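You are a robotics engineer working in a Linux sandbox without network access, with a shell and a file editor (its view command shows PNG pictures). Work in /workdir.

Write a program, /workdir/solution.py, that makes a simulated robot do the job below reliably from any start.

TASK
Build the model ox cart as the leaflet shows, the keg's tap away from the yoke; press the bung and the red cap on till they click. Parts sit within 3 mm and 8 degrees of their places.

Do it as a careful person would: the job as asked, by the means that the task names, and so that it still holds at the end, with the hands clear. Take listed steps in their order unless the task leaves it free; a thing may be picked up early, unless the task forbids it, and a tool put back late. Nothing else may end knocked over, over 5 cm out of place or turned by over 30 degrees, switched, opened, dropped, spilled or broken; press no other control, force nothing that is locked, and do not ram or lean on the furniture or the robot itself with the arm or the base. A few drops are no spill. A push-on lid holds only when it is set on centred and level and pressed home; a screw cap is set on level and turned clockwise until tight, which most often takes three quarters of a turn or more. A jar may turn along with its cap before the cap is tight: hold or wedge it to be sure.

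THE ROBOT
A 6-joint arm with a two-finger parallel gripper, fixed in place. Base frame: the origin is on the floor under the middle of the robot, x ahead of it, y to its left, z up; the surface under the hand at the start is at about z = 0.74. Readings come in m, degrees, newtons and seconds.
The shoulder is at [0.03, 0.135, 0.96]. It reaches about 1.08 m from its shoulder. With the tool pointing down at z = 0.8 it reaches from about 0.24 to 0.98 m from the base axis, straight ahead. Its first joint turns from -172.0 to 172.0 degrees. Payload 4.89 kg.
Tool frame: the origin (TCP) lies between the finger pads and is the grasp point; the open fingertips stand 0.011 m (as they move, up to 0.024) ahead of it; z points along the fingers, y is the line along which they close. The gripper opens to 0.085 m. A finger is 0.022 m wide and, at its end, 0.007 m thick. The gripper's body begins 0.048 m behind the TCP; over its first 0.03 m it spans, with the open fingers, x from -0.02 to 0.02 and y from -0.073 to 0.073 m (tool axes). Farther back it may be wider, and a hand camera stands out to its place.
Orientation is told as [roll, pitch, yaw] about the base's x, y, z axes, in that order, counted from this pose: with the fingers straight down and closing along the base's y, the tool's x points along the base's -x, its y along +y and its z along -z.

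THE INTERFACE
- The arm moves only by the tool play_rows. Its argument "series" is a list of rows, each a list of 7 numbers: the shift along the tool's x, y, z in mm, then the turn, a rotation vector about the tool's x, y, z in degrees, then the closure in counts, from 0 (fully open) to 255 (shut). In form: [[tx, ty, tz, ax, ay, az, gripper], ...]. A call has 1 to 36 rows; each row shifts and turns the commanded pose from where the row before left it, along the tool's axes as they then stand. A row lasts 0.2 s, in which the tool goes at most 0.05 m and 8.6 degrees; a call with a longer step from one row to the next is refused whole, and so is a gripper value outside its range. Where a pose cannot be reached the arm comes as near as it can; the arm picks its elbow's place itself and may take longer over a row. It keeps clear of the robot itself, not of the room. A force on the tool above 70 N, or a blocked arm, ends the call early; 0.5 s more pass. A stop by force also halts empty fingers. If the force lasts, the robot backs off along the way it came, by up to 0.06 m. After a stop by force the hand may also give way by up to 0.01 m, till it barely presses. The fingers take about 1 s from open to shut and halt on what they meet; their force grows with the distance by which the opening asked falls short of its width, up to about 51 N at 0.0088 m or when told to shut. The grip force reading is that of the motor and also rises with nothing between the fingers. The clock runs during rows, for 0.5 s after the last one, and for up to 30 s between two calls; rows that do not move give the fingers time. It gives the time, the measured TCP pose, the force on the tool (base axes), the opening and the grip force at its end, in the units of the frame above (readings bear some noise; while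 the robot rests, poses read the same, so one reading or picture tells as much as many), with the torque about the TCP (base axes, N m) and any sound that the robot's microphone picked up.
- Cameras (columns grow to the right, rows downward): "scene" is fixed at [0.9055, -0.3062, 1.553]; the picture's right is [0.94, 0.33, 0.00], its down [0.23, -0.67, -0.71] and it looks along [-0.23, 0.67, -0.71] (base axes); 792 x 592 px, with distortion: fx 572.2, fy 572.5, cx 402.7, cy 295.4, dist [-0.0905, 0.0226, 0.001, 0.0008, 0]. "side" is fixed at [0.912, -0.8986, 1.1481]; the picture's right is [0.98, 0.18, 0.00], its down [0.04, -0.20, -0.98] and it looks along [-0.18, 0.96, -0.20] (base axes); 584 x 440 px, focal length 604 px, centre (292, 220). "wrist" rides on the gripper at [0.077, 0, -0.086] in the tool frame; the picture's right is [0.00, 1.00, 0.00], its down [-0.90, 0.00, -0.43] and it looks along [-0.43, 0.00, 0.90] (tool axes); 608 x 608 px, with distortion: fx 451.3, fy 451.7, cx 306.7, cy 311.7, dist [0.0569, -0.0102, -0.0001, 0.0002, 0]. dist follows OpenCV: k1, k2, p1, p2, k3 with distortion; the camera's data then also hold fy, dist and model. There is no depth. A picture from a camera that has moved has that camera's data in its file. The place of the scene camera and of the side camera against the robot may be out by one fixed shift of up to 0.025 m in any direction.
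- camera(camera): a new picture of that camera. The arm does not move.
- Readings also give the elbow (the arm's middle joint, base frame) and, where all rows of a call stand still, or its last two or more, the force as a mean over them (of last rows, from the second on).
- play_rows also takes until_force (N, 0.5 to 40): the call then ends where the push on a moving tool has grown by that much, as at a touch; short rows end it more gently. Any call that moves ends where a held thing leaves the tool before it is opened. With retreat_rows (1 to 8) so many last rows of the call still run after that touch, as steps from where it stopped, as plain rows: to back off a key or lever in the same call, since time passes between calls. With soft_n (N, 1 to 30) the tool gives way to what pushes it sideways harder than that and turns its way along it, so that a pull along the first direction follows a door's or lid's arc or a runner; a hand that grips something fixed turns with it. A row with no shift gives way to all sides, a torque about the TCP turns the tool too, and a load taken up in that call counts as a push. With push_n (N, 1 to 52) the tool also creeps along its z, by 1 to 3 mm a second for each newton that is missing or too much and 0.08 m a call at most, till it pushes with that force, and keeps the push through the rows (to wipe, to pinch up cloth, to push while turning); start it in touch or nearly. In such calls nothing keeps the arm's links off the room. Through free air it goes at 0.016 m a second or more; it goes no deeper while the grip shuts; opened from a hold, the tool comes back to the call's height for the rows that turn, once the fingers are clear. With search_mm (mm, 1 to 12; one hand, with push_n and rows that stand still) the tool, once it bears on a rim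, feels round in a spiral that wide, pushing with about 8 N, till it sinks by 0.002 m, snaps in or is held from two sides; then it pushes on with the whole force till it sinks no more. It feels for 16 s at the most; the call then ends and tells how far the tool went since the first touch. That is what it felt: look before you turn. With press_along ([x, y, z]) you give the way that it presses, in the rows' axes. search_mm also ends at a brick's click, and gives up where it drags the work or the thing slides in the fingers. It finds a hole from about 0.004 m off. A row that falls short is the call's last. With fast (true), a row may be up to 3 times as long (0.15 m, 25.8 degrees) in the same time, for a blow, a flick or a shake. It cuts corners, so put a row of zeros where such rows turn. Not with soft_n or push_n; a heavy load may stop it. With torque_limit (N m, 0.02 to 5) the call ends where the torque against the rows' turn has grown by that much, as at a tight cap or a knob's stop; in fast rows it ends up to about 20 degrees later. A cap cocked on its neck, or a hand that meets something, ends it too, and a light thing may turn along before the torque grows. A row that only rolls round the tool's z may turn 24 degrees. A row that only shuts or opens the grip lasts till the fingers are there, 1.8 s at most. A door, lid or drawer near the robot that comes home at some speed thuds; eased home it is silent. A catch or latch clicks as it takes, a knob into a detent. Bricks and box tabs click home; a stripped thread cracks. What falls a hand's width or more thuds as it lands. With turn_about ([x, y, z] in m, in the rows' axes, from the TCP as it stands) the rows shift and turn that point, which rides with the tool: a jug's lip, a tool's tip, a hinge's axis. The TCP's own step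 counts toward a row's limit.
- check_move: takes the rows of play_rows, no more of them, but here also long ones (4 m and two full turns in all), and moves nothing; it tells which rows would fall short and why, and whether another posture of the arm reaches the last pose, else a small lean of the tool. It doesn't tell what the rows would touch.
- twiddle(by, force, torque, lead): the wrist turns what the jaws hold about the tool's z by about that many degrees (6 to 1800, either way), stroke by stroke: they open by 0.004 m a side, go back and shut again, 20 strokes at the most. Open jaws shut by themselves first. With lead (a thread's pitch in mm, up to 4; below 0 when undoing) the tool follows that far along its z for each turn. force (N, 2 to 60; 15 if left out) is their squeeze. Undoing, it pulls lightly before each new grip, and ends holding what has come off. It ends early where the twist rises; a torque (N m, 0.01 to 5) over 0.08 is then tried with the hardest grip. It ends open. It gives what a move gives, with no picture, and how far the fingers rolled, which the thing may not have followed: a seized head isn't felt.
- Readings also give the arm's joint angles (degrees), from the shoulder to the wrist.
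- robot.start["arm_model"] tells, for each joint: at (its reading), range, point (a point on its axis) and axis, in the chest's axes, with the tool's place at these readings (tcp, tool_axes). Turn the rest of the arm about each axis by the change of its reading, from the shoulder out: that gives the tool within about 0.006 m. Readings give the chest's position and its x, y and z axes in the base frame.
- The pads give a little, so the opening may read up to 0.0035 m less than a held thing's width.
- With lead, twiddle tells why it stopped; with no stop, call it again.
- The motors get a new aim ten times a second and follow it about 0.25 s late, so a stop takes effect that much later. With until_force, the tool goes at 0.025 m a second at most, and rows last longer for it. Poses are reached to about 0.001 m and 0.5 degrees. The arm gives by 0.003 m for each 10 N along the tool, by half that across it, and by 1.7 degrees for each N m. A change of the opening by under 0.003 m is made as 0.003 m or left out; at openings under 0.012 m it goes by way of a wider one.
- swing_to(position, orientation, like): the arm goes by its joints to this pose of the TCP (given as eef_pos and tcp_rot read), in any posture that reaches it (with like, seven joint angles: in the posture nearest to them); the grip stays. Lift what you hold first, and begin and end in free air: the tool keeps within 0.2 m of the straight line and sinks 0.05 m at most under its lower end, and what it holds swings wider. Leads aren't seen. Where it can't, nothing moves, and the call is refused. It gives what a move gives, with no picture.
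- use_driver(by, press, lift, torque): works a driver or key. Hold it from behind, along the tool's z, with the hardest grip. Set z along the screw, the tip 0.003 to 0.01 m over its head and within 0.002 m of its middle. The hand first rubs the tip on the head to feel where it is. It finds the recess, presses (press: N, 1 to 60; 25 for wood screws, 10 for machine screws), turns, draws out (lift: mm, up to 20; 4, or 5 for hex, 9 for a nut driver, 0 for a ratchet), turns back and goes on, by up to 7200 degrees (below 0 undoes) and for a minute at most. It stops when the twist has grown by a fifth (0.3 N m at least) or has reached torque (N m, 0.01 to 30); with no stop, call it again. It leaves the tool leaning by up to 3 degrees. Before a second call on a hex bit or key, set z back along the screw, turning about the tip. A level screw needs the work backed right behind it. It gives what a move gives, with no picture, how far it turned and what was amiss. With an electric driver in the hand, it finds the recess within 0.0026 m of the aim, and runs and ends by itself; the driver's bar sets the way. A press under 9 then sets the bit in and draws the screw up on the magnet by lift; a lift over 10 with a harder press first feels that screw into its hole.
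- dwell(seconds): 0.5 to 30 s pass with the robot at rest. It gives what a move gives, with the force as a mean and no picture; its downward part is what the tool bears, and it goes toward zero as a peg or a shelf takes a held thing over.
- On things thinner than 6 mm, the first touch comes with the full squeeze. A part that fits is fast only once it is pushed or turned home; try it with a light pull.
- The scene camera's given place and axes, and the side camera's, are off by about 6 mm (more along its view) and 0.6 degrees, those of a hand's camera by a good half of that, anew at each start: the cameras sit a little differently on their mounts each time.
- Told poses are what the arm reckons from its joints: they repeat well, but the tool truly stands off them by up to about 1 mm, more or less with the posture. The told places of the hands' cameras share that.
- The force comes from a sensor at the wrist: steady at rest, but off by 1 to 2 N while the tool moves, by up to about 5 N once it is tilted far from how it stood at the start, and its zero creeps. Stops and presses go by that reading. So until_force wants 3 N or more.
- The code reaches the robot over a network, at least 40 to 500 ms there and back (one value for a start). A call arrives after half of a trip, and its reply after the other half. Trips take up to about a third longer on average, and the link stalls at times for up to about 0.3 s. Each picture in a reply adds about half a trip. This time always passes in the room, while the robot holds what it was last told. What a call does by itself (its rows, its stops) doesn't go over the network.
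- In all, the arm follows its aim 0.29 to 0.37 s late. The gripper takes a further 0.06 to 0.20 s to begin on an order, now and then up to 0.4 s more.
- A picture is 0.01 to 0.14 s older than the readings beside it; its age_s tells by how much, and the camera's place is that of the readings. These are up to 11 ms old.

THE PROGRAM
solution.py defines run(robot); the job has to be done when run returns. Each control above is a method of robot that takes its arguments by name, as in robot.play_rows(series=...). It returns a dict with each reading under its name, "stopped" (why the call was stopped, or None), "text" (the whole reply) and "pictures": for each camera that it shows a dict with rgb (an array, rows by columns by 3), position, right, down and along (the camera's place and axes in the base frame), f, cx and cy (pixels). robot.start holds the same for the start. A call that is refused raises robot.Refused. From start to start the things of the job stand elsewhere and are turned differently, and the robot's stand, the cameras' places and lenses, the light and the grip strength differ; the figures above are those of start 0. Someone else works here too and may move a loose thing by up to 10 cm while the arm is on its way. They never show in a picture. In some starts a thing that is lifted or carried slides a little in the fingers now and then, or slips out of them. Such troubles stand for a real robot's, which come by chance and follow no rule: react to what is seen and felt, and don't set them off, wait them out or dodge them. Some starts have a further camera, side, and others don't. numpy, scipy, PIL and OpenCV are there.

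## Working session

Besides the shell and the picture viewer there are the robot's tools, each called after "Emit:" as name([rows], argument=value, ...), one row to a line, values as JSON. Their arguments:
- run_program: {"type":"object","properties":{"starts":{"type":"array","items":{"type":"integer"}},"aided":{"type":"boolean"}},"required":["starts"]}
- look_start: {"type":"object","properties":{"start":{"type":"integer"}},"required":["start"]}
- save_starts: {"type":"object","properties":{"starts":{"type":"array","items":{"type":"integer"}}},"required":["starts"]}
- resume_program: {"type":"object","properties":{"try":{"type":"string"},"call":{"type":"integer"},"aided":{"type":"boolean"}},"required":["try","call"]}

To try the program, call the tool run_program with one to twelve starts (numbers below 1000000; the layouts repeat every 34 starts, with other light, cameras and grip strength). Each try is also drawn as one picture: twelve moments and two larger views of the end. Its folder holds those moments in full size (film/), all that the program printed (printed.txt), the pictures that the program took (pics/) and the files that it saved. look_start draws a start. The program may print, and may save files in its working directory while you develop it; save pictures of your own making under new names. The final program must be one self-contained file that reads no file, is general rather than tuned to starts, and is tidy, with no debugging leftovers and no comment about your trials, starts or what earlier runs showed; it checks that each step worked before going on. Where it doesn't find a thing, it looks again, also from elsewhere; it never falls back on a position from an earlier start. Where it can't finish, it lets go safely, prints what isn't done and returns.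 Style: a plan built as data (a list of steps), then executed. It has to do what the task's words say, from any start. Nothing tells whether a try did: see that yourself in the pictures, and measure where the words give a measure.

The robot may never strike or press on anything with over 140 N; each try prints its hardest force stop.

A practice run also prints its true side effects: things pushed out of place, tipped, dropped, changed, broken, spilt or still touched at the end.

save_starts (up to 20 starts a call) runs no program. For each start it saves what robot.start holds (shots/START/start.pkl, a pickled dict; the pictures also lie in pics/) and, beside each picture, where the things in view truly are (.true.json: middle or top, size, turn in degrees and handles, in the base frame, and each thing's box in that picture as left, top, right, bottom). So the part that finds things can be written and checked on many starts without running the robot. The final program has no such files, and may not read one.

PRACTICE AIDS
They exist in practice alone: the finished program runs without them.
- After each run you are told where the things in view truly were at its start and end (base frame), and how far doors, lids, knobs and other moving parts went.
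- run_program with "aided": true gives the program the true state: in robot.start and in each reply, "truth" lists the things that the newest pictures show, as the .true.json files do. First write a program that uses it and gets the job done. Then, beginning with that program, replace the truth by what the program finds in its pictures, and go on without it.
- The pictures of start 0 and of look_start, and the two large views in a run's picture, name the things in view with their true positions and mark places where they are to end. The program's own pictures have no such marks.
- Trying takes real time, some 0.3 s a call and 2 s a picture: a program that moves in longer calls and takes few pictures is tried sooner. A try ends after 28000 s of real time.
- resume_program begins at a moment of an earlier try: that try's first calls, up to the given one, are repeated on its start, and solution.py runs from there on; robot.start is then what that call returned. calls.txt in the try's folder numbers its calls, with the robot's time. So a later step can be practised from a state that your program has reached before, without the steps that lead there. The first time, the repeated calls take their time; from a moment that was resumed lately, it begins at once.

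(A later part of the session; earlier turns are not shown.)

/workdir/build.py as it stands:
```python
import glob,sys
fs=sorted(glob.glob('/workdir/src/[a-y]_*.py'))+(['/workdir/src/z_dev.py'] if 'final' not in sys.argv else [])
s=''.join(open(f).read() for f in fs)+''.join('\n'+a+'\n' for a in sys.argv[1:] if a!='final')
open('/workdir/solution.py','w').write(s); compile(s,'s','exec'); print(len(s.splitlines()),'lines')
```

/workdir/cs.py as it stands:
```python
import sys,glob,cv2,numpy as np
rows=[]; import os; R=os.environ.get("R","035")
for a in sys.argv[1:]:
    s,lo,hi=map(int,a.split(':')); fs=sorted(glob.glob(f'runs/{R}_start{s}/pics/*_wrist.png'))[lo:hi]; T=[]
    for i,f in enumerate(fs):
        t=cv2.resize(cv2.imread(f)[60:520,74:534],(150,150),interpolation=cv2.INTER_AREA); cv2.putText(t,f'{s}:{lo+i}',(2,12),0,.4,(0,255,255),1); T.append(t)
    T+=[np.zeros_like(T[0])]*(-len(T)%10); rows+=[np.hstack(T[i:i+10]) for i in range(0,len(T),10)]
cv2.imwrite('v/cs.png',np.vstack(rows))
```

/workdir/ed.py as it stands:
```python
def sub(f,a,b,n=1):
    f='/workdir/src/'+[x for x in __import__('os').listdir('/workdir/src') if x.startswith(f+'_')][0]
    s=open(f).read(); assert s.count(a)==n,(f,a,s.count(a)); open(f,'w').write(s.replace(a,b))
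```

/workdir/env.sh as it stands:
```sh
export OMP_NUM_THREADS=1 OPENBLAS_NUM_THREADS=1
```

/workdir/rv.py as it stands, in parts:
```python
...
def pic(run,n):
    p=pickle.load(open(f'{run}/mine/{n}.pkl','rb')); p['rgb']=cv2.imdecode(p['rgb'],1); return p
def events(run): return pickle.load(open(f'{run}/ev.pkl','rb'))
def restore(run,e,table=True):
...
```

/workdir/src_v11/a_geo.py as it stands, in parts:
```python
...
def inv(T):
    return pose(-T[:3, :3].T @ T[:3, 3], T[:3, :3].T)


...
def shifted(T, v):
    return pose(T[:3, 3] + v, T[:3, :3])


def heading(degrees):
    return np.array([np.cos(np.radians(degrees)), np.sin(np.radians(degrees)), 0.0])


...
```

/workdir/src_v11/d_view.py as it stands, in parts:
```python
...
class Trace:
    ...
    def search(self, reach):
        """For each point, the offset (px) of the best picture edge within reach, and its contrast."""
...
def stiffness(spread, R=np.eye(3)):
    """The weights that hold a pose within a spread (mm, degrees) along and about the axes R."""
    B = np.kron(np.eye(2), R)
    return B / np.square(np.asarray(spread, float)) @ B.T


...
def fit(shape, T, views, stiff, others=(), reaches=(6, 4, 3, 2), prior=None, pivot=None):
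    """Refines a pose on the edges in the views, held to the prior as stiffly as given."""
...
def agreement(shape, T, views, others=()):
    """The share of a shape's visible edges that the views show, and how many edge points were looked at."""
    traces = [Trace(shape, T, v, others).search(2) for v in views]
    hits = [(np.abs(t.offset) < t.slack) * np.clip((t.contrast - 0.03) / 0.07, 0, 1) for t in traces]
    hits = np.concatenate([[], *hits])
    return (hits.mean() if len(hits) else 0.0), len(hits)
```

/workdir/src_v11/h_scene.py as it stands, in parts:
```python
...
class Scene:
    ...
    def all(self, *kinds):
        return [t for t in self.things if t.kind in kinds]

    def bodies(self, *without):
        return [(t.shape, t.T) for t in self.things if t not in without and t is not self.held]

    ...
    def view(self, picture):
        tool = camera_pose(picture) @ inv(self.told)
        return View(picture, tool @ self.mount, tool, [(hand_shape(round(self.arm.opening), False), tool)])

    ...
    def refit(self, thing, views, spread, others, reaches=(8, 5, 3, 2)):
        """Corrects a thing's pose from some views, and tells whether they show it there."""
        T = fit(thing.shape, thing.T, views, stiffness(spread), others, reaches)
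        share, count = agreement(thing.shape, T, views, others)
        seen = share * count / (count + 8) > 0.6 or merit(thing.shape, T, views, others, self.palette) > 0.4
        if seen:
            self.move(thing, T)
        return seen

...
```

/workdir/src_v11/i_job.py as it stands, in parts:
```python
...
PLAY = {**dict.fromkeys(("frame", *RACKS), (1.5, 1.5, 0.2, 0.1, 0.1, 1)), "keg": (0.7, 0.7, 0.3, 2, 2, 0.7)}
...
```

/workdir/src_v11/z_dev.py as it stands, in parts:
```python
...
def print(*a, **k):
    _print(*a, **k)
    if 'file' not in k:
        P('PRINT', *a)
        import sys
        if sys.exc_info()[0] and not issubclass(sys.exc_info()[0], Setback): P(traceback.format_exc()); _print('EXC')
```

```bash
cd /workdir && . ./env.sh && for s in 1031 1037 1038; do echo == $s; grep -E "survey" runs/045_start$s/log.txt | cut -c1-90; sed -n '/take saddle/,$p' runs/045_start$s/log.txt | grep -E "refit frame|sits|feel (9|12|15|20) True" | cut -c1-130; done; cat > t63.py <<'EOF'
import glob,re,numpy as np
R=[]
for f in sorted(glob.glob('runs/03[34]_*/log.txt')+glob.glob('runs/04[25]_*/log.txt')):
    kind=None
    for l in open(f):
        m=re.search(r'take (\w+)',l)
        if m: kind=m[1]
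        m=re.search(r'refit frame (\w+) ([\d.]+) \[(.*)\]',l)
        if m: R.append((kind,m[1]=='True',float(m[2]),np.array(m[3].split(),float),f))
for k in ('wheel','pin','saddle','keg','stake','yoke','cap'):
    r=[x for x in R if x[0]==k]; d=np.array([np.linalg.norm(x[3][:2]) for x in r]); y=np.abs([x[3][5] for x in r]); v=np.array([x[2] for x in r])
    print(k,len(r),'rejected',sum(not x[1] for x in r),'merit p2,10,50',np.percentile(v,[2,10,50]).round(2),'shift p50,90,99',np.percentile(d,[50,90,99]).round(1),'yaw',np.percentile(y,[50,90,99]).round(2))
EOF
python t63.py
```

```text
== 1031
[36 p17 110s] survey [ 74.34   1.15 -91.02] [0.5  0.84 0.35] [('frame', [478.0, 432.0]), (
[157 p43 361s]   refit frame True 0.47 [0.15 0.02 0.37 0.05 0.04 0.13]
[160 p43 366s]   feel 9 True before [-0.44  0.2  -0.83] after [-1.33  0.89  2.61 -0.01 -0.11  0.09] [ 0.2 -0.4  0.6]
[163 p44 369s]   refit frame True 0.42 [-0.19  0.19  0.23  0.01  0.01 -0.02]
[163 p44 369s]   sits saddle True 0.91 [-0.03 -0.89  0.82] [0.9  0.14 0.06]
[178 p48 393s]   refit frame True 0.92 [-1.67  1.32 -0.    0.12  0.02  0.03]
[184 p49 402s]   refit frame True 0.89 [ 0.05  0.27 -0.07  0.07 -0.03  0.01]
[184 p49 402s]   sits saddle True 0.87 [-0.26 -0.61 -0.08] [ 0.41 -0.08  0.01]
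== 1037
[36 p17 116s] survey [ 75.3   -0.53 -81.95] [0.04 0.89 0.13] [('frame', [566.0, 510.0]), (
[161 p47 378s]   refit frame True 0.86 [-0.51 -0.45 -0.03 -0.11  0.16  0.04]
[167 p48 387s]   refit frame True 0.9 [ 0.02  0.   -0.04 -0.02  0.04 -0.  ]
[167 p48 387s]   sits saddle True 0.8 [-0.21 -0.11 -0.64] [ 0.2   0.2  -0.02]
[183 p52 414s]   refit frame True 0.93 [ 0.29  0.17 -0.18  0.13 -0.29 -0.  ]
[189 p53 423s]   refit frame True 0.93 [-0.04 -0.19  0.12 -0.01 -0.06  0.02]
[189 p53 423s]   sits saddle True 0.81 [ 0.11 -0.59  0.64] [-0.68 -0.01  0.06]
== 1038
[36 p17 112s] survey [ 80.57   2.88 -91.78] [ 0.04 -0.72 -0.12] [('frame', [601.0, 528.0])
[175 p47 395s]   refit frame True 0.47 [-0.58 -0.48  0.15  0.26  0.33 -0.06]
[178 p47 399s]   feel 9 True before [-0.05 -0.13 -0.57] after [ 0.22  0.04 13.08  0.09  0.02 -0.02] [0.3 1.  0.8]
[180 p48 402s]   refit frame True 0.52 [-0.13  0.39 -0.    0.16  0.02 -0.01]
[183 p48 406s]   feel 12 True before [-0.06  0.15 -0.03] after [-0.19  0.34 13.46  0.   -0.07  0.28] [1.  0.5 0.6]
[185 p49 408s]   refit frame True 0.51 [ 0.18 -0.22 -0.17  0.01 -0.07 -0.05]
[191 p50 418s]   refit frame True 0.52 [-0.3   0.32 -0.08  0.04 -0.    0.01]
[191 p50 418s]   sits saddle True 0.83 [ 0.38  0.59 -1.43] [-1.65  0.41 -0.26]
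[228 p58 488s]   refit frame True 0.6 [-0.07 -0.04  0.04  0.1   0.03 -0.04]
[231 p58 491s]   feel 9 True before [-0.32  0.12 -0.35] after [ 0.01  0.15 13.99 -0.17  0.01 -0.08] [0.3 1.1 1.4]
[233 p59 494s]   refit frame True 0.62 [ 0.18 -0.12  0.15  0.06  0.05  0.05]
[236 p59 497s]   feel 12 True before [-0.15  0.08  0.21] after [ 0.26  0.08 13.7   0.2  -0.14 -0.11] [0.5 0.5 1. ]
[238 p60 500s]   refit frame True 0.59 [-0.13  0.28  0.01  0.01 -0.06  0.01]
[244 p61 509s]   refit frame True 0.55 [ 0.2   0.05  0.    0.   -0.05  0.03]
[244 p61 509s]   sits saddle True 0.85 [-0.26  0.76 -1.  ] [-1.63  0.3   0.15]
wheel 178 rejected 0 merit p2,10,50 [0.73 0.78 0.85] shift p50,90,99 [0.3 0.6 1.1] yaw [0.03 0.08 0.19]
pin 128 rejected 0 merit p2,10,50 [0.67 0.71 0.77] shift p50,90,99 [0.7 2.1 3.5] yaw [0.08 0.24 0.41]
saddle 127 rejected 2 merit p2,10,50 [0.42 0.52 0.9 ] shift p50,90,99 [0.3 1.2 2.1] yaw [0.02 0.13 0.53]
keg 52 rejected 0 merit p2,10,50 [0.76 0.83 0.88] shift p50,90,99 [0.3 0.6 1.3] yaw [0.03 0.08 0.12]Traceback (most recent call last):
  File "/workdir/t63.py", line 12, in <module>
    print(k,len(r),'rejected',sum(not x[1] for x in r),'merit p2,10,50',np.percentile(v,[2,10,50]).round(2),'shift p50,90,99',np.percentile(d,[50,90,99]).round(1),'yaw',np.percentile(y,[50,90,99]).round(2))
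                                                                        ~~~~~~~~~~~~~^^^^^^^^^^^^^
    return _quantile_unchecked(
        a, q, axis, out, overwrite_input, method, keepdims, weights)
    return _ureduce(a,
                    func=_quantile_ureduce_func,
    ...<5 lines>...
                    overwrite_input=overwrite_input,
                    method=method)
    r = func(a, **kwargs)
    result = _quantile(arr,
                       quantiles=q,
    ...<2 lines>...
                       out=out,
                       weights=wgt)
    slices_having_nans = np.isnan(arr[-1, ...])
                                  ~~~^^^^^^^^^
IndexError: index -1 is out of bounds for axis 0 with size 0
```

```bash
cd /workdir && . ./env.sh && sed -n '/^def fit(/,/^def agreement/p' src/d_view.py && cat > t64.py <<'EOF'
from rv import *
np.set_printoptions(precision=1,suppress=True)
import time
for run in sorted(glob.glob('runs/03[34]_*')+glob.glob('runs/04[25]_*')):
    E=events(run)
    for prev,e in zip(E,E[1:]):
        if e['tag']=='refit' and prev['tag']=='sight':
            b,sc=restore(run,prev,False); F=sc.all('frame')[0]
            if sc.held.kind=='bung' or np.linalg.norm((sc.view(pic(run,e['pic'])).tool-F.T)[:2,3])>190: continue
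            v=sc.view(pic(run,e['pic'])); others=sc.bodies(F)+[(sc.held.shape,v.tool@sc.in_hand)]
            st=stiffness(PLAY['frame']); T0=fit(F.shape,F.T,[v],st,others,(6,4,3,2)); a0=agreement(F.shape,T0,[v],others)[0]
            if a0>0.76: continue
            T1=fit(F.shape,F.T,[v],st,others,(14,10,6,4,3,2)); a1=agreement(F.shape,T1,[v],others)[0]
            tr=[fit(F.shape,shifted(F.T,2.5*F.T[:3,:3]@heading(a)),[v],st,others,(6,4,3,2),F.T) for a in (0,90,180,270)]
            aa=[agreement(F.shape,T,[v],others)[0] for T in tr]; T2=tr[np.argmax(aa)]
            print(run[5:],e['pic'],sc.held.kind,'%.2f'%a0,(inv(F.T)@T0)[:2,3],'| wide %.2f'%a1,(inv(F.T)@T1)[:2,3],'| multi %.2f'%max(aa),(inv(F.T)@T2)[:2,3],flush=True)
EOF
python t64.py
```

```text
def fit(shape, T, views, stiff, others=(), reaches=(6, 4, 3, 2), prior=None, pivot=None):
    """Refines a pose on the edges in the views, held to the prior as stiffly as given."""
    prior, pivot = T if prior is None else prior, shape.middle if pivot is None else pivot
    for reach in reaches:
        traces = [t.search(reach) for t in (Trace(shape, T, v, others) for v in views) if len(t.uv)]
        for scale in (1.5, 1.0, 0.7):
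            H, g = stiff.copy(), stiff @ offset(T, prior, pivot)
            for trace in traces:
                miss, weight, points, across = trace.errors(T, max(scale * reach, 1.3))
                J = gradient(points, across, apply(T, pivot))
                weight = weight / (0.5 * reach) ** 2
                H, g = H + J.T @ (J * weight[:, None]), g + J.T @ (weight * miss)
            step = np.linalg.solve(H, g)
            T = shifted(pivoted(T, from_rotvec(step[3:]), pivot), step[:3])
    return T


def agreement(shape, T, views, others=()):
033_start36 78 stake 0.71 [0.1 0. ] | wide 0.70 [0.1 0. ] | multi 0.71 [0.1 0. ]
033_start37 78 stake 0.72 [ 0.1 -0.1] | wide 0.71 [ 0.1 -0.1] | multi 0.72 [ 0.1 -0.1]
033_start38 42 pin 0.73 [-0.6 -0.9] | wide 0.68 [-0.4 -1. ] | multi 0.77 [-0.7 -1. ]
033_start38 51 pin 0.72 [0.8 1.3] | wide 0.91 [0.4 2.9] | multi 0.93 [0.4 3. ]
033_start39 29 pin 0.70 [ 0.1 -0. ] | wide 0.69 [ 0.1 -0. ] | multi 0.71 [0.1 0. ]
033_start39 38 pin 0.72 [-0.4  1.3] | wide 0.71 [-0.3  1.4] | multi 0.74 [-0.4  0.4]
033_start39 102 stake 0.63 [ 0.1 -0.2] | wide 0.62 [ 0.1 -0.2] | multi 0.63 [ 0.1 -0.2]
033_start39 111 stake 0.73 [ 0.6 -0. ] | wide 0.73 [ 0.6 -0. ] | multi 0.74 [ 0.6 -0. ]
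033_start40 81 stake 0.76 [ 0.1 -0.2] | wide 0.74 [ 0.1 -0.2] | multi 0.75 [ 0.1 -0.2]
033_start43 121 stake 0.76 [ 0.3 -0.3] | wide 0.75 [ 0.3 -0.3] | multi 0.74 [ 0.3 -0.3]
033_start44 38 pin 0.75 [-0.2 -1.6] | wide 0.73 [-0.5 -3.6] | multi 0.76 [-0.2 -1.6]
033_start44 43 saddle 0.64 [0.7 0. ] | wide 0.97 [0.7 2.1] | multi 0.97 [0.7 2.1]
033_start44 48 saddle 0.54 [-0.2 -0.3] | wide 0.98 [-0.3  1.6] | multi 0.98 [-0.3  1.6]
033_start44 49 saddle 0.51 [0.1 0.2] | wide 0.97 [-0.2  2.2] | multi 0.96 [-0.2  2.2]
033_start44 50 saddle 0.52 [-0.1 -0.1] | wide 0.96 [-0.3  1.9] | multi 0.96 [-0.3  1.9]
034_start45 43 saddle 0.43 [-0.4  0.1] | wide 0.91 [-0.4 -2.7] | multi 0.91 [-0.4 -2.7]
034_start45 44 saddle 0.45 [-0.   0.7] | wide 0.94 [-0.1 -2.3] | multi 0.94 [-0.1 -2.3]
034_start45 49 saddle 0.34 [-0.6 -0.3] | wide 0.93 [-0.6 -3. ] | multi 0.93 [-0.6 -3. ]
034_start47 19 wheel 0.76 [0.5 0. ] | wide 0.77 [0.5 0.1] | multi 0.75 [0.5 0.1]
034_start47 33 pin 0.73 [ 0.3 -1.5] | wide 0.73 [ 0.4 -2.1] | multi 0.77 [ 0.4 -1.7]
034_start47 77 stake 0.72 [ 0.4 -0.2] | wide 0.72 [ 0.4 -0.2] | multi 0.72 [ 0.3 -0.2]
034_start47 86 stake 0.67 [0.2 0.2] | wide 0.67 [0.2 0.2] | multi 0.67 [0.1 0.2]
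034_start49 85 stake 0.76 [ 0.6 -0.4] | wide 0.76 [ 0.6 -0.4] | multi 0.76 [ 0.6 -0.4]
034_start49 88 stake 0.71 [0.1 0.3] | wide 0.71 [0.1 0.3] | multi 0.71 [0.1 0.3]
034_start50 39 pin 0.75 [ 0.4 -0.7] | wide 0.79 [ 0.5 -0.9] | multi 0.81 [ 0.6 -1.2]
034_start50 94 stake 0.72 [0.5 0.1] | wide 0.72 [0.5 0.1] | multi 0.73 [0.5 0.1]
034_start51 31 pin 0.75 [0.1 0.3] | wide 0.81 [ 0.6 -1.8] | multi 0.81 [ 0.6 -1.8]
034_start51 43 pin 0.71 [0.4 0.2] | wide 0.75 [ 0.1 -2.2] | multi 0.75 [ 0.1 -2.2]
034_start51 44 pin 0.75 [-0.1 -2.4] | wide 0.73 [-0.2 -2.4] | multi 0.77 [-0.2 -2.4]
034_start51 51 saddle 0.34 [ 0.3 -0.3] | wide 0.87 [0.3 2.4] | multi 0.87 [0.3 2.4]
034_start51 118 stake 0.67 [ 0.2 -0.5] | wide 0.69 [ 0.4 -0.5] | multi 0.68 [ 0.2 -0.5]
034_start54 82 stake 0.73 [0.2 0.1] | wide 0.74 [0.3 0.1] | multi 0.73 [0.2 0.1]
034_start57 107 stake 0.72 [ 0.8 -0.2] | wide 0.72 [ 0.8 -0.2] | multi 0.72 [ 0.8 -0.2]
034_start58 42 saddle 0.44 [-0.8 -0.8] | wide 0.94 [-0.6 -1.9] | multi 0.94 [-0.6 -1.9]
042_start36 33 pin 0.73 [ 0.2 -1.4] | wide 0.75 [ 0.3 -1.2] | multi 0.77 [ 0.3 -1.3]
042_start38 42 pin 0.75 [0.8 1.2] | wide 0.73 [0.8 1.8] | multi 0.87 [0.2 3. ]
042_start40 33 pin 0.74 [-0.  2.] | wide 0.76 [-0.   2.1] | multi 0.78 [-0.4  0.7]
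042_start47 24 wheel 0.73 [0.1 0.1] | wide 0.72 [0. 0.] | multi 0.72 [0. 0.]
042_start47 33 pin 0.72 [ 0.4 -2. ] | wide 0.75 [ 0.5 -2.5] | multi 0.76 [ 0.5 -2.5]
042_start50 30 wheel 0.75 [-0.1  0. ] | wide 0.75 [-0.1  0. ] | multi 0.76 [-0.1 -0. ]
045_start1031 38 pin 0.70 [0.5 1.3] | wide 0.69 [0.5 1.4] | multi 0.72 [0.7 1.6]
045_start1031 43 saddle 0.48 [-0.1  0.1] | wide 0.94 [-0.  -2.3] | multi 0.94 [-0.  -2.3]
045_start1038 33 pin 0.68 [-0.1  0.5] | wide 0.68 [-0.   0.6] | multi 0.76 [0.4 2.4]
045_start1038 47 saddle 0.48 [-0.7  0.2] | wide 0.94 [-0.8  1.9] | multi 0.94 [-0.8  1.9]
045_start1038 48 saddle 0.52 [0.2 0.3] | wide 0.94 [0.1 1.9] | multi 0.94 [0.1 1.9]
045_start1038 49 saddle 0.53 [-0.1 -0.3] | wide 0.95 [-0.3  1.4] | multi 0.95 [-0.3  1.4]
045_start1038 58 saddle 0.62 [-0.1  0. ] | wide 0.94 [-0.   1.7] | multi 0.93 [-0.   1.7]
045_start1038 59 saddle 0.65 [ 0.  -0.2] | wide 0.94 [-0.1  1.5] | multi 0.95 [-0.1  1.5]
045_start1038 60 saddle 0.61 [0.2 0.3] | wide 0.95 [0.1 1.9] | multi 0.95 [0.1 1.9]
```

```bash
cd /workdir && . ./env.sh && python - <<'EOF'
from ed import sub
sub('h','''        T = fit(thing.shape, thing.T, views, stiffness(spread), others, reaches)
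        share, count = agreement(thing.shape, T, views, others)
        seen =''','''        def fitted(reaches):
            T = fit(thing.shape, thing.T, views, stiffness(spread), others, reaches)
            return *agreement(thing.shape, T, views, others), T

        share, count, T = fitted(reaches)
        if thing.kind == "frame" and share < 0.8:
            # Seen from close by, an error of a few millimetres puts the edges beyond the usual reach.
            wider = fitted((14, 10, *reaches))
            if wider[0] > share + 0.1:
                share, count, T = wider
        seen =''')
EOF
python build.py final && python lint.py | head -3; ls runs/044_start1030/pics/*_wrist.png | wc -l; R=044 python cs.py 1030:76:116
```

```text
2386 lines
unused globals ['run']
unused defs ['run', 'draw', 'press', 'check']
unused attrs set()
116
```

View /workdir/v/cs.png

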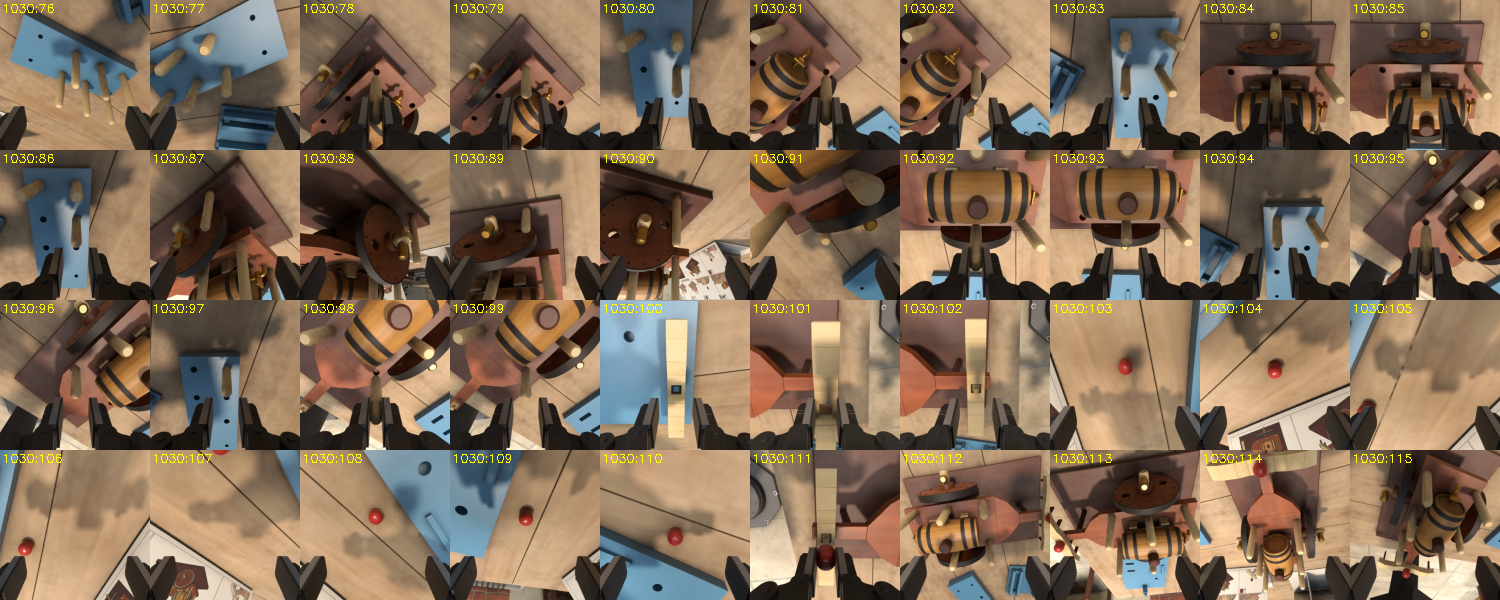

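```bash
cd /workdir && cp solution.py final_v3.py && rm -rf src_v12 && cp -r src src_v12 && awk 'length>120' solution.py | wc -l && grep -n "dev hooks\|pickle\|open(" solution.py
```

```text
0
```

Emit:
run_program(starts=[1040,1041,1042,1043,1044,1045,1046,1047,1048,1049])

```text
start 1040: the program ran to its end; ended at 1043 s after 443 calls; force stops 0; side effects: none; picture: runs/046_start1040/film.png
truly, at the start (base frame, m): cart frame middle [0.558, 0.396, 0.803], turned -53.0 degrees; cart wheel middle [0.305, 0.503, 0.805], turned -45.0 degrees; linchpin middle [0.256, 0.645, 0.746], turned -61.0 degrees; cart wheel middle [0.359, 0.557, 0.805], turned -45.0 degrees; linchpin middle [0.665, 0.592, 0.746], turned 141.0 degrees; stake middle [0.394, 0.828, 0.799], turned -33.0 degrees; stake middle [0.436, 0.801, 0.799], turned -33.0 degrees; stake middle [0.478, 0.774, 0.799], turned -33.0 degrees; stake middle [0.366, 0.787, 0.799], turned -33.0 degrees; stake middle [0.408, 0.759, 0.799], turned -33.0 degrees; stake middle [0.45, 0.732, 0.799], turned -33.0 degrees; keg saddle middle [0.725, 0.071, 0.756], turned 71.0 degrees; keg saddle middle [0.992, 0.246, 0.756], turned 60.0 degrees; little keg middle [0.849, 0.257, 0.787], turned -39.0 degrees; yoke middle [0.931, 0.125, 0.788], turned -39.0 degrees; bung middle [0.923, 0.313, 0.749], turned -150.0 degrees
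truly, at the end (base frame, m): cart frame middle [0.558, 0.396, 0.803], turned -53.0 degrees; cart wheel middle [0.477, 0.39, 0.817], turned -53.0 degrees; linchpin middle [0.459, 0.376, 0.825], turned 97.0 degrees; cart wheel middle [0.584, 0.472, 0.817], turned -53.0 degrees; linchpin middle [0.604, 0.487, 0.825], turned -65.0 degrees; stake middle [0.499, 0.406, 0.875], turned -53.0 degrees; stake middle [0.536, 0.355, 0.875], turned -37.0 degrees; stake middle [0.602, 0.406, 0.875], turned -38.0 degrees; stake middle [0.459, 0.457, 0.875], turned -38.0 degrees; stake middle [0.563, 0.456, 0.875], turned 38.0 degrees; stake middle [0.524, 0.507, 0.875], turned -38.0 degrees; keg saddle middle [0.513, 0.454, 0.849], turned 127.0 degrees; keg saddle middle [0.547, 0.409, 0.849], turned 127.0 degrees; little keg middle [0.523, 0.442, 0.88], turned -53.0 degrees; yoke middle [0.639, 0.288, 0.84], turned -53.0 degrees; bung middle [0.531, 0.432, 0.913], turned -158.0 degrees
The ox cart is built.

start 1041: the program ran to its end; ended at 1323 s after 468 calls; force stops 0; side effects: none; picture: runs/046_start1041/film.png
truly, at the start (base frame, m): cart frame middle [0.663, 0.481, 0.803], turned -43.0 degrees; cart wheel middle [0.333, 0.516, 0.805], turned -52.0 degrees; linchpin middle [0.295, 0.662, 0.746], turned -8.0 degrees; cart wheel middle [0.392, 0.563, 0.805], turned -52.0 degrees; linchpin middle [0.391, 0.709, 0.746], turned 53.0 degrees; stake middle [0.495, 0.833, 0.799], turned -50.0 degrees; stake middle [0.527, 0.795, 0.799], turned -50.0 degrees; stake middle [0.559, 0.756, 0.799], turned -50.0 degrees; stake middle [0.456, 0.801, 0.799], turned -50.0 degrees; stake middle [0.488, 0.762, 0.799], turned -50.0 degrees; stake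 middle [0.52, 0.724, 0.799], turned -50.0 degrees; keg saddle middle [0.473, 0.339, 0.756], turned -5.0 degrees; keg saddle middle [0.571, 0.301, 0.756], turned 35.0 degrees; little keg middle [0.763, 0.317, 0.769], turned -137.0 degrees; yoke middle [0.869, 0.083, 0.788], turned -52.0 degrees; bung middle [0.631, 0.239, 0.749], turned 51.0 degrees
truly, at the end (base frame, m): cart frame middle [0.663, 0.481, 0.803], turned -43.0 degrees; cart wheel middle [0.584, 0.463, 0.817], turned -43.0 degrees; linchpin middle [0.567, 0.444, 0.825], turned 137.0 degrees; cart wheel middle [0.676, 0.561, 0.817], turned -43.0 degrees; linchpin middle [0.693, 0.578, 0.825], turned -46.0 degrees; stake middle [0.555, 0.525, 0.875], turned -43.0 degrees; stake middle [0.649, 0.438, 0.875], turned 122.0 degrees; stake middle [0.658, 0.542, 0.875], turned -118.0 degrees; stake middle [0.602, 0.482, 0.875], turned 47.0 degrees; stake middle [0.612, 0.585, 0.875], turned -28.0 degrees; stake middle [0.705, 0.498, 0.875], turned -28.0 degrees; keg saddle middle [0.61, 0.531, 0.849], turned 137.0 degrees; keg saddle middle [0.651, 0.493, 0.849], turned 137.0 degrees; little keg middle [0.622, 0.519, 0.88], turned -43.0 degrees; yoke middle [0.763, 0.389, 0.84], turned -43.0 degrees; bung middle [0.631, 0.511, 0.913], turned -132.0 degrees
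The ox cart is built.

start 1042: the program ran to its end; ended at 1259 s after 529 calls; force stops 0; side effects: none; picture: runs/046_start1042/film.png
truly, at the start (base frame, m): cart frame middle [0.447, 0.435, 0.803], turned -46.0 degrees; cart wheel middle [0.189, 0.578, 0.805], turned -51.0 degrees; linchpin middle [0.373, 0.722, 0.746], turned 168.0 degrees; cart wheel middle [0.249, 0.626, 0.805], turned -51.0 degrees; linchpin middle [0.519, 0.643, 0.746], turned -46.0 degrees; stake middle [0.389, 0.887, 0.799], turned -28.0 degrees; stake middle [0.433, 0.864, 0.799], turned -28.0 degrees; stake middle [0.477, 0.84, 0.799], turned -28.0 degrees; stake middle [0.365, 0.843, 0.799], turned -28.0 degrees; stake middle [0.409, 0.82, 0.799], turned -28.0 degrees; stake middle [0.454, 0.796, 0.799], turned -28.0 degrees; keg saddle middle [0.658, 0.119, 0.756], turned 143.0 degrees; keg saddle middle [0.683, 0.439, 0.756], turned 105.0 degrees; little keg middle [0.588, 0.21, 0.768], turned 131.0 degrees; yoke middle [0.831, 0.202, 0.788], turned -45.0 degrees; bung middle [0.876, 0.171, 0.749], turned -159.0 degrees
truly, at the end (base frame, m): cart frame middle [0.447, 0.435, 0.803], turned -46.0 degrees; cart wheel middle [0.367, 0.42, 0.817], turned -46.0 degrees; linchpin middle [0.35, 0.404, 0.825], turned 103.0 degrees; cart wheel middle [0.464, 0.514, 0.817], turned -46.0 degrees; linchpin middle [0.482, 0.531, 0.825], turned -40.0 degrees; stake middle [0.43, 0.393, 0.875], turned -31.0 degrees; stake middle [0.386, 0.439, 0.875], turned 105.0 degrees; stake middle [0.489, 0.45, 0.875], turned -61.0 degrees; stake middle [0.342, 0.485, 0.875], turned -106.0 degrees; stake middle [0.445, 0.496, 0.875], turned 44.0 degrees; stake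 middle [0.4, 0.542, 0.875], turned -16.0 degrees; keg saddle middle [0.436, 0.447, 0.849], turned 134.0 degrees; keg saddle middle [0.396, 0.488, 0.849], turned 134.0 degrees; little keg middle [0.409, 0.476, 0.88], turned -46.0 degrees; yoke middle [0.541, 0.338, 0.84], turned -46.0 degrees; bung middle [0.417, 0.468, 0.913], turned -150.0 degrees
fit stake: the stake does not go in
The ox cart is built.

start 1043: the program ran to its end; ended at 1355 s after 529 calls; force stops 0; side effects: none; picture: runs/046_start1043/film.png
truly, at the start (base frame, m): cart frame middle [0.633, 0.453, 0.803], turned -45.0 degrees; cart wheel middle [0.333, 0.567, 0.805], turned -25.0 degrees; linchpin middle [0.486, 0.573, 0.746], turned 122.0 degrees; cart wheel middle [0.365, 0.636, 0.805], turned -25.0 degrees; linchpin middle [0.599, 0.785, 0.746], turned 132.0 degrees; stake middle [0.39, 0.797, 0.799], turned -39.0 degrees; stake middle [0.429, 0.766, 0.799], turned -39.0 degrees; stake middle [0.468, 0.735, 0.799], turned -39.0 degrees; stake middle [0.359, 0.758, 0.799], turned -39.0 degrees; stake middle [0.398, 0.727, 0.799], turned -39.0 degrees; stake middle [0.437, 0.696, 0.799], turned -39.0 degrees; keg saddle middle [1.019, 0.112, 0.756], turned 131.0 degrees; keg saddle middle [0.722, 0.2, 0.747], turned -6.0 degrees; little keg middle [0.851, 0.34, 0.788], turned 85.0 degrees; yoke middle [0.937, 0.166, 0.788], turned -45.0 degrees; bung middle [1.028, 0.201, 0.749], turned -56.0 degrees
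truly, at the end (base frame, m): cart frame middle [0.633, 0.453, 0.803], turned -45.0 degrees; cart wheel middle [0.553, 0.437, 0.817], turned -45.0 degrees; linchpin middle [0.665, 0.549, 0.825], turned -30.0 degrees; cart wheel middle [0.648, 0.532, 0.817], turned -45.0 degrees; linchpin middle [0.537, 0.42, 0.825], turned 107.0 degrees; stake middle [0.527, 0.501, 0.875], turned -30.0 degrees; stake middle [0.617, 0.41, 0.875], turned -30.0 degrees; stake middle [0.63, 0.514, 0.875], turned 45.0 degrees; stake middle [0.572, 0.455, 0.875], turned 45.0 degrees; stake middle [0.585, 0.559, 0.875], turned -15.0 degrees; stake middle [0.675, 0.468, 0.875], turned -30.0 degrees; keg saddle middle [0.581, 0.505, 0.849], turned -45.0 degrees; keg saddle middle [0.621, 0.465, 0.849], turned 135.0 degrees; little keg middle [0.593, 0.494, 0.88], turned -45.0 degrees; yoke middle [0.728, 0.359, 0.84], turned -45.0 degrees; bung middle [0.601, 0.485, 0.913], turned -150.0 degrees
fit saddle: the saddle has slid too far in the fingers
The ox cart is built.

start 1044: the program ran to its end; ended at 1051 s after 439 calls; force stops 0; side effects: none; picture: runs/046_start1044/film.png
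truly, at the start (base frame, m): cart frame middle [0.668, 0.431, 0.803], turned -50.0 degrees; cart wheel middle [0.345, 0.486, 0.805], turned -44.0 degrees; linchpin middle [0.473, 0.601, 0.746], turned -63.0 degrees; cart wheel middle [0.398, 0.54, 0.805], turned -44.0 degrees; linchpin middle [0.301, 0.696, 0.746], turned 106.0 degrees; stake middle [0.484, 0.832, 0.799], turned -63.0 degrees; stake middle [0.507, 0.788, 0.799], turned -63.0 degrees; stake middle [0.53, 0.743, 0.799], turned -63.0 degrees; stake middle [0.44, 0.81, 0.799], turned -63.0 degrees; stake middle [0.463, 0.765, 0.799], turned -63.0 degrees; stake middle [0.486, 0.721, 0.799], turned -63.0 degrees; keg saddle middle [0.743, 0.197, 0.756], turned 158.0 degrees; keg saddle middle [0.742, 0.116, 0.756], turned 38.0 degrees; little keg middle [0.936, 0.319, 0.788], turned 117.0 degrees; yoke middle [1.006, 0.157, 0.788], turned -49.0 degrees; bung middle [0.807, 0.508, 0.749], turned -56.0 degrees
truly, at the end (base frame, m): cart frame middle [0.668, 0.431, 0.803], turned -50.0 degrees; cart wheel middle [0.587, 0.421, 0.817], turned 130.0 degrees; linchpin middle [0.709, 0.525, 0.825], turned -37.0 degrees; cart wheel middle [0.69, 0.508, 0.817], turned 130.0 degrees; linchpin middle [0.569, 0.405, 0.825], turned -4.0 degrees; stake middle [0.566, 0.488, 0.875], turned -79.0 degrees; stake middle [0.629, 0.54, 0.875], turned 175.0 degrees; stake middle [0.712, 0.442, 0.875], turned -35.0 degrees; stake middle [0.607, 0.439, 0.875], turned 26.0 degrees; stake middle [0.649, 0.39, 0.875], turned -34.0 degrees; stake middle [0.67, 0.492, 0.875], turned 40.0 degrees; keg saddle middle [0.658, 0.444, 0.849], turned 130.0 degrees; keg saddle middle [0.621, 0.487, 0.849], turned 130.0 degrees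; little keg middle [0.632, 0.474, 0.88], turned -50.0 degrees; yoke middle [0.755, 0.327, 0.84], turned -50.0 degrees; bung middle [0.639, 0.465, 0.913], turned -155.0 degrees
fit pin: the pin did not come along
The ox cart is built.

start 1045: the program ran to its end; ended at 1066 s after 438 calls; force stops 0; side effects: none; picture: runs/046_start1045/film.png
truly, at the start (base frame, m): cart frame middle [0.577, 0.522, 0.803], turned -48.0 degrees; cart wheel middle [0.296, 0.608, 0.805], turned -45.0 degrees; linchpin middle [0.418, 0.433, 0.746], turned -162.0 degrees; cart wheel middle [0.349, 0.662, 0.805], turned -45.0 degrees; linchpin middle [0.591, 0.707, 0.746], turned 31.0 degrees; stake middle [0.376, 0.87, 0.799], turned -8.0 degrees; stake middle [0.426, 0.864, 0.799], turned -8.0 degrees; stake middle [0.475, 0.857, 0.799], turned -8.0 degrees; stake middle [0.369, 0.821, 0.799], turned -8.0 degrees; stake middle [0.419, 0.814, 0.799], turned -8.0 degrees; stake middle [0.469, 0.808, 0.799], turned -8.0 degrees; keg saddle middle [0.877, 0.414, 0.756], turned 74.0 degrees; keg saddle middle [0.64, 0.209, 0.756], turned 143.0 degrees; little keg middle [0.798, 0.376, 0.787], turned -45.0 degrees; yoke middle [0.866, 0.237, 0.788], turned -45.0 degrees; bung middle [0.616, 0.272, 0.749], turned -59.0 degrees
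truly, at the end (base frame, m): cart frame middle [0.577, 0.522, 0.803], turned -48.0 degrees; cart wheel middle [0.497, 0.511, 0.817], turned -48.0 degrees; linchpin middle [0.48, 0.495, 0.825], turned 162.0 degrees; cart wheel middle [0.597, 0.6, 0.817], turned -48.0 degrees; linchpin middle [0.616, 0.617, 0.825], turned -49.0 degrees; stake middle [0.559, 0.481, 0.875], turned -93.0 degrees; stake middle [0.516, 0.528, 0.875], turned 132.0 degrees; stake middle [0.62, 0.535, 0.875], turned -93.0 degrees; stake middle [0.474, 0.576, 0.875], turned -33.0 degrees; stake middle [0.578, 0.583, 0.875], turned 42.0 degrees; stake middle [0.535, 0.63, 0.875], turned -93.0 degrees; keg saddle middle [0.528, 0.576, 0.849], turned -48.0 degrees; keg saddle middle [0.566, 0.534, 0.849], turned 132.0 degrees; little keg middle [0.539, 0.565, 0.88], turned -48.0 degrees; yoke middle [0.667, 0.422, 0.84], turned -48.0 degrees; bung middle [0.547, 0.556, 0.913], turned 132.0 degrees
The ox cart is built.

start 1046: the program ran to its end; ended at 956 s after 391 calls; force stops 0; side effects: none; picture: runs/046_start1046/film.png
truly, at the start (base frame, m): cart frame middle [0.477, 0.457, 0.803], turned -52.0 degrees; cart wheel middle [0.189, 0.535, 0.805], turned -43.0 degrees; linchpin middle [0.112, 0.669, 0.746], turned 59.0 degrees; cart wheel middle [0.241, 0.591, 0.805], turned -43.0 degrees; linchpin middle [0.073, 0.6, 0.746], turned 126.0 degrees; stake middle [0.24, 0.802, 0.799], turned -39.0 degrees; stake middle [0.279, 0.771, 0.799], turned -39.0 degrees; stake middle [0.317, 0.739, 0.799], turned -39.0 degrees; stake middle [0.208, 0.763, 0.799], turned -39.0 degrees; stake middle [0.247, 0.732, 0.799], turned -39.0 degrees; stake middle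 [0.286, 0.701, 0.799], turned -39.0 degrees; keg saddle middle [0.831, 0.235, 0.756], turned 20.0 degrees; keg saddle middle [0.691, 0.388, 0.756], turned -47.0 degrees; little keg middle [0.502, 0.156, 0.768], turned 55.0 degrees; yoke middle [0.76, 0.131, 0.788], turned -45.0 degrees; bung middle [0.601, 0.127, 0.749], turned 101.0 degrees
truly, at the end (base frame, m): cart frame middle [0.477, 0.457, 0.803], turned -52.0 degrees; cart wheel middle [0.396, 0.45, 0.817], turned 128.0 degrees; cart wheel middle [0.502, 0.534, 0.817], turned 128.0 degrees; linchpin middle [0.377, 0.435, 0.825], turned 100.0 degrees; stake middle [0.456, 0.416, 0.875], turned -36.0 degrees; stake middle [0.378, 0.517, 0.875], turned -36.0 degrees; stake middle [0.482, 0.518, 0.875], turned 70.0 degrees; stake middle [0.418, 0.467, 0.875], turned 39.0 degrees; stake middle [0.521, 0.467, 0.875], turned -36.0 degrees; stake middle [0.442, 0.567, 0.875], turned -36.0 degrees; keg saddle middle [0.466, 0.471, 0.849], turned 128.0 degrees; keg saddle middle [0.431, 0.514, 0.849], turned -51.0 degrees; little keg middle [0.442, 0.501, 0.88], turned -52.0 degrees; yoke middle [0.562, 0.351, 0.84], turned 129.0 degrees; bung middle [0.449, 0.492, 0.913], turned -145.0 degrees; yoke cap middle [0.561, 0.351, 0.868], turned -171.0 degrees
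The ox cart is built.

start 1047: the program ran to its end; ended at 992 s after 424 calls; force stops 0; side effects: none; picture: runs/046_start1047/film.png
truly, at the start (base frame, m): cart frame middle [0.528, 0.417, 0.803], turned 17.0 degrees; cart wheel middle [0.258, 0.528, 0.805], turned -52.0 degrees; linchpin middle [0.152, 0.598, 0.746], turned 130.0 degrees; cart wheel middle [0.318, 0.575, 0.805], turned -52.0 degrees; linchpin middle [0.346, 0.696, 0.746], turned 18.0 degrees; stake middle [0.378, 0.871, 0.799], turned -57.0 degrees; stake middle [0.405, 0.829, 0.799], turned -57.0 degrees; stake middle [0.432, 0.787, 0.799], turned -57.0 degrees; stake middle [0.336, 0.844, 0.799], turned -57.0 degrees; stake middle [0.363, 0.802, 0.799], turned -57.0 degrees; stake middle [0.39, 0.76, 0.799], turned -57.0 degrees; keg saddle middle [0.604, 0.128, 0.756], turned -2.0 degrees; keg saddle middle [0.848, 0.048, 0.756], turned 156.0 degrees; little keg middle [0.798, 0.306, 0.787], turned -45.0 degrees; yoke middle [0.866, 0.167, 0.788], turned -45.0 degrees; bung middle [0.917, 0.278, 0.749], turned 80.0 degrees
truly, at the end (base frame, m): cart frame middle [0.528, 0.417, 0.803], turned 17.0 degrees; cart wheel middle [0.505, 0.34, 0.817], turned 17.0 degrees; linchpin middle [0.513, 0.317, 0.825], turned -163.0 degrees; cart wheel middle [0.465, 0.468, 0.817], turned 17.0 degrees; linchpin middle [0.458, 0.492, 0.825], turned 16.0 degrees; stake middle [0.437, 0.346, 0.875], turned -102.0 degrees; stake middle [0.497, 0.364, 0.875], turned -73.0 degrees; stake middle [0.558, 0.384, 0.875], turned 32.0 degrees; stake middle [0.412, 0.424, 0.875], turned 17.0 degrees; stake middle [0.473, 0.443, 0.875], turned 107.0 degrees; stake middle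 [0.534, 0.462, 0.875], turned 32.0 degrees; keg saddle middle [0.512, 0.412, 0.849], turned 17.0 degrees; keg saddle middle [0.459, 0.396, 0.849], turned -163.0 degrees; little keg middle [0.475, 0.4, 0.88], turned 17.0 degrees; yoke middle [0.656, 0.458, 0.84], turned 17.0 degrees; bung middle [0.486, 0.404, 0.913], turned -58.0 degrees
fit bung: the bung is not where it was
The ox cart is built.

start 1048: the program ran to its end; ended at 1782 s after 649 calls; force stops 0; side effects: none; picture: runs/046_start1048/film.png
truly, at the start (base frame, m): cart frame middle [0.488, 0.372, 0.803], turned -48.0 degrees; cart wheel middle [0.192, 0.508, 0.805], turned -74.0 degrees; linchpin middle [0.256, 0.379, 0.746], turned -160.0 degrees; cart wheel middle [0.265, 0.529, 0.805], turned -74.0 degrees; linchpin middle [0.392, 0.212, 0.746], turned 106.0 degrees; stake middle [0.413, 0.781, 0.799], turned -52.0 degrees; stake middle [0.443, 0.741, 0.799], turned -52.0 degrees; stake middle [0.474, 0.702, 0.799], turned -52.0 degrees; stake middle [0.373, 0.75, 0.799], turned -52.0 degrees; stake middle [0.404, 0.711, 0.799], turned -52.0 degrees; stake middle [0.434, 0.671, 0.799], turned -52.0 degrees; keg saddle middle [0.819, 0.001, 0.756], turned 179.0 degrees; keg saddle middle [0.62, 0.117, 0.756], turned 59.0 degrees; little keg middle [0.656, 0.187, 0.786], turned -55.0 degrees; yoke middle [0.795, 0.095, 0.788], turned -45.0 degrees; bung middle [0.82, 0.232, 0.749], turned 174.0 degrees
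truly, at the end (base frame, m): cart frame middle [0.488, 0.372, 0.803], turned -48.0 degrees; cart wheel middle [0.408, 0.361, 0.817], turned 132.0 degrees; linchpin middle [0.526, 0.467, 0.825], turned -123.0 degrees; cart wheel middle [0.508, 0.451, 0.817], turned -48.0 degrees; linchpin middle [0.391, 0.345, 0.825], turned 112.0 degrees; stake middle [0.427, 0.379, 0.875], turned 42.0 degrees; stake middle [0.471, 0.331, 0.875], turned -33.0 degrees; stake middle [0.446, 0.481, 0.875], turned -33.0 degrees; stake middle [0.385, 0.425, 0.875], turned -33.0 degrees; stake middle [0.489, 0.433, 0.875], turned 41.0 degrees; stake middle [0.531, 0.386, 0.875], turned -33.0 degrees; keg saddle middle [0.44, 0.426, 0.849], turned -48.0 degrees; keg saddle middle [0.477, 0.385, 0.849], turned 132.0 degrees; little keg middle [0.45, 0.415, 0.88], turned -48.0 degrees; yoke middle [0.578, 0.273, 0.84], turned -48.0 degrees; bung middle [0.458, 0.406, 0.913], turned -122.0 degrees
fit pin: the arm was stopped on its way
fit bung: the arm was stopped on its way
The ox cart is built.

start 1049: the program ran to its end; ended at 1142 s after 452 calls; force stops 0; side effects: none; picture: runs/046_start1049/film.png
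truly, at the start (base frame, m): cart frame middle [0.562, 0.378, 0.803], turned -45.0 degrees; cart wheel middle [0.282, 0.466, 0.805], turned -36.0 degrees; linchpin middle [0.245, 0.408, 0.746], turned 79.0 degrees; cart wheel middle [0.327, 0.528, 0.805], turned -36.0 degrees; linchpin middle [0.413, 0.307, 0.746], turned 152.0 degrees; stake middle [0.464, 0.783, 0.799], turned -71.0 degrees; stake middle [0.48, 0.735, 0.799], turned -71.0 degrees; stake middle [0.496, 0.688, 0.799], turned -71.0 degrees; stake middle [0.417, 0.767, 0.799], turned -71.0 degrees; stake middle [0.433, 0.719, 0.799], turned -71.0 degrees; stake middle [0.449, 0.672, 0.799], turned -71.0 degrees; keg saddle middle [0.676, 0.521, 0.756], turned 78.0 degrees; keg saddle middle [0.541, 0.122, 0.756], turned -110.0 degrees; little keg middle [0.75, 0.067, 0.784], turned -134.0 degrees; yoke middle [0.866, 0.095, 0.788], turned -45.0 degrees; bung middle [0.739, 0.294, 0.749], turned -177.0 degrees
truly, at the end (base frame, m): cart frame middle [0.562, 0.378, 0.803], turned -45.0 degrees; cart wheel middle [0.482, 0.362, 0.817], turned -45.0 degrees; linchpin middle [0.466, 0.346, 0.825], turned 140.0 degrees; cart wheel middle [0.578, 0.458, 0.817], turned -45.0 degrees; linchpin middle [0.595, 0.475, 0.825], turned -12.0 degrees; stake middle [0.456, 0.427, 0.875], turned -30.0 degrees; stake middle [0.547, 0.335, 0.875], turned -30.0 degrees; stake middle [0.605, 0.394, 0.875], turned -30.0 degrees; stake middle [0.501, 0.381, 0.875], turned 45.0 degrees; stake middle [0.515, 0.485, 0.875], turned -30.0 degrees; stake middle [0.56, 0.439, 0.875], turned 45.0 degrees; keg saddle middle [0.55, 0.391, 0.849], turned 135.0 degrees; keg saddle middle [0.511, 0.43, 0.849], turned 135.0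 degrees; little keg middle [0.523, 0.419, 0.88], turned -45.0 degrees; yoke middle [0.658, 0.283, 0.84], turned -45.0 degrees; bung middle [0.531, 0.41, 0.913], turned -150.0 degrees
The ox cart is built.
```

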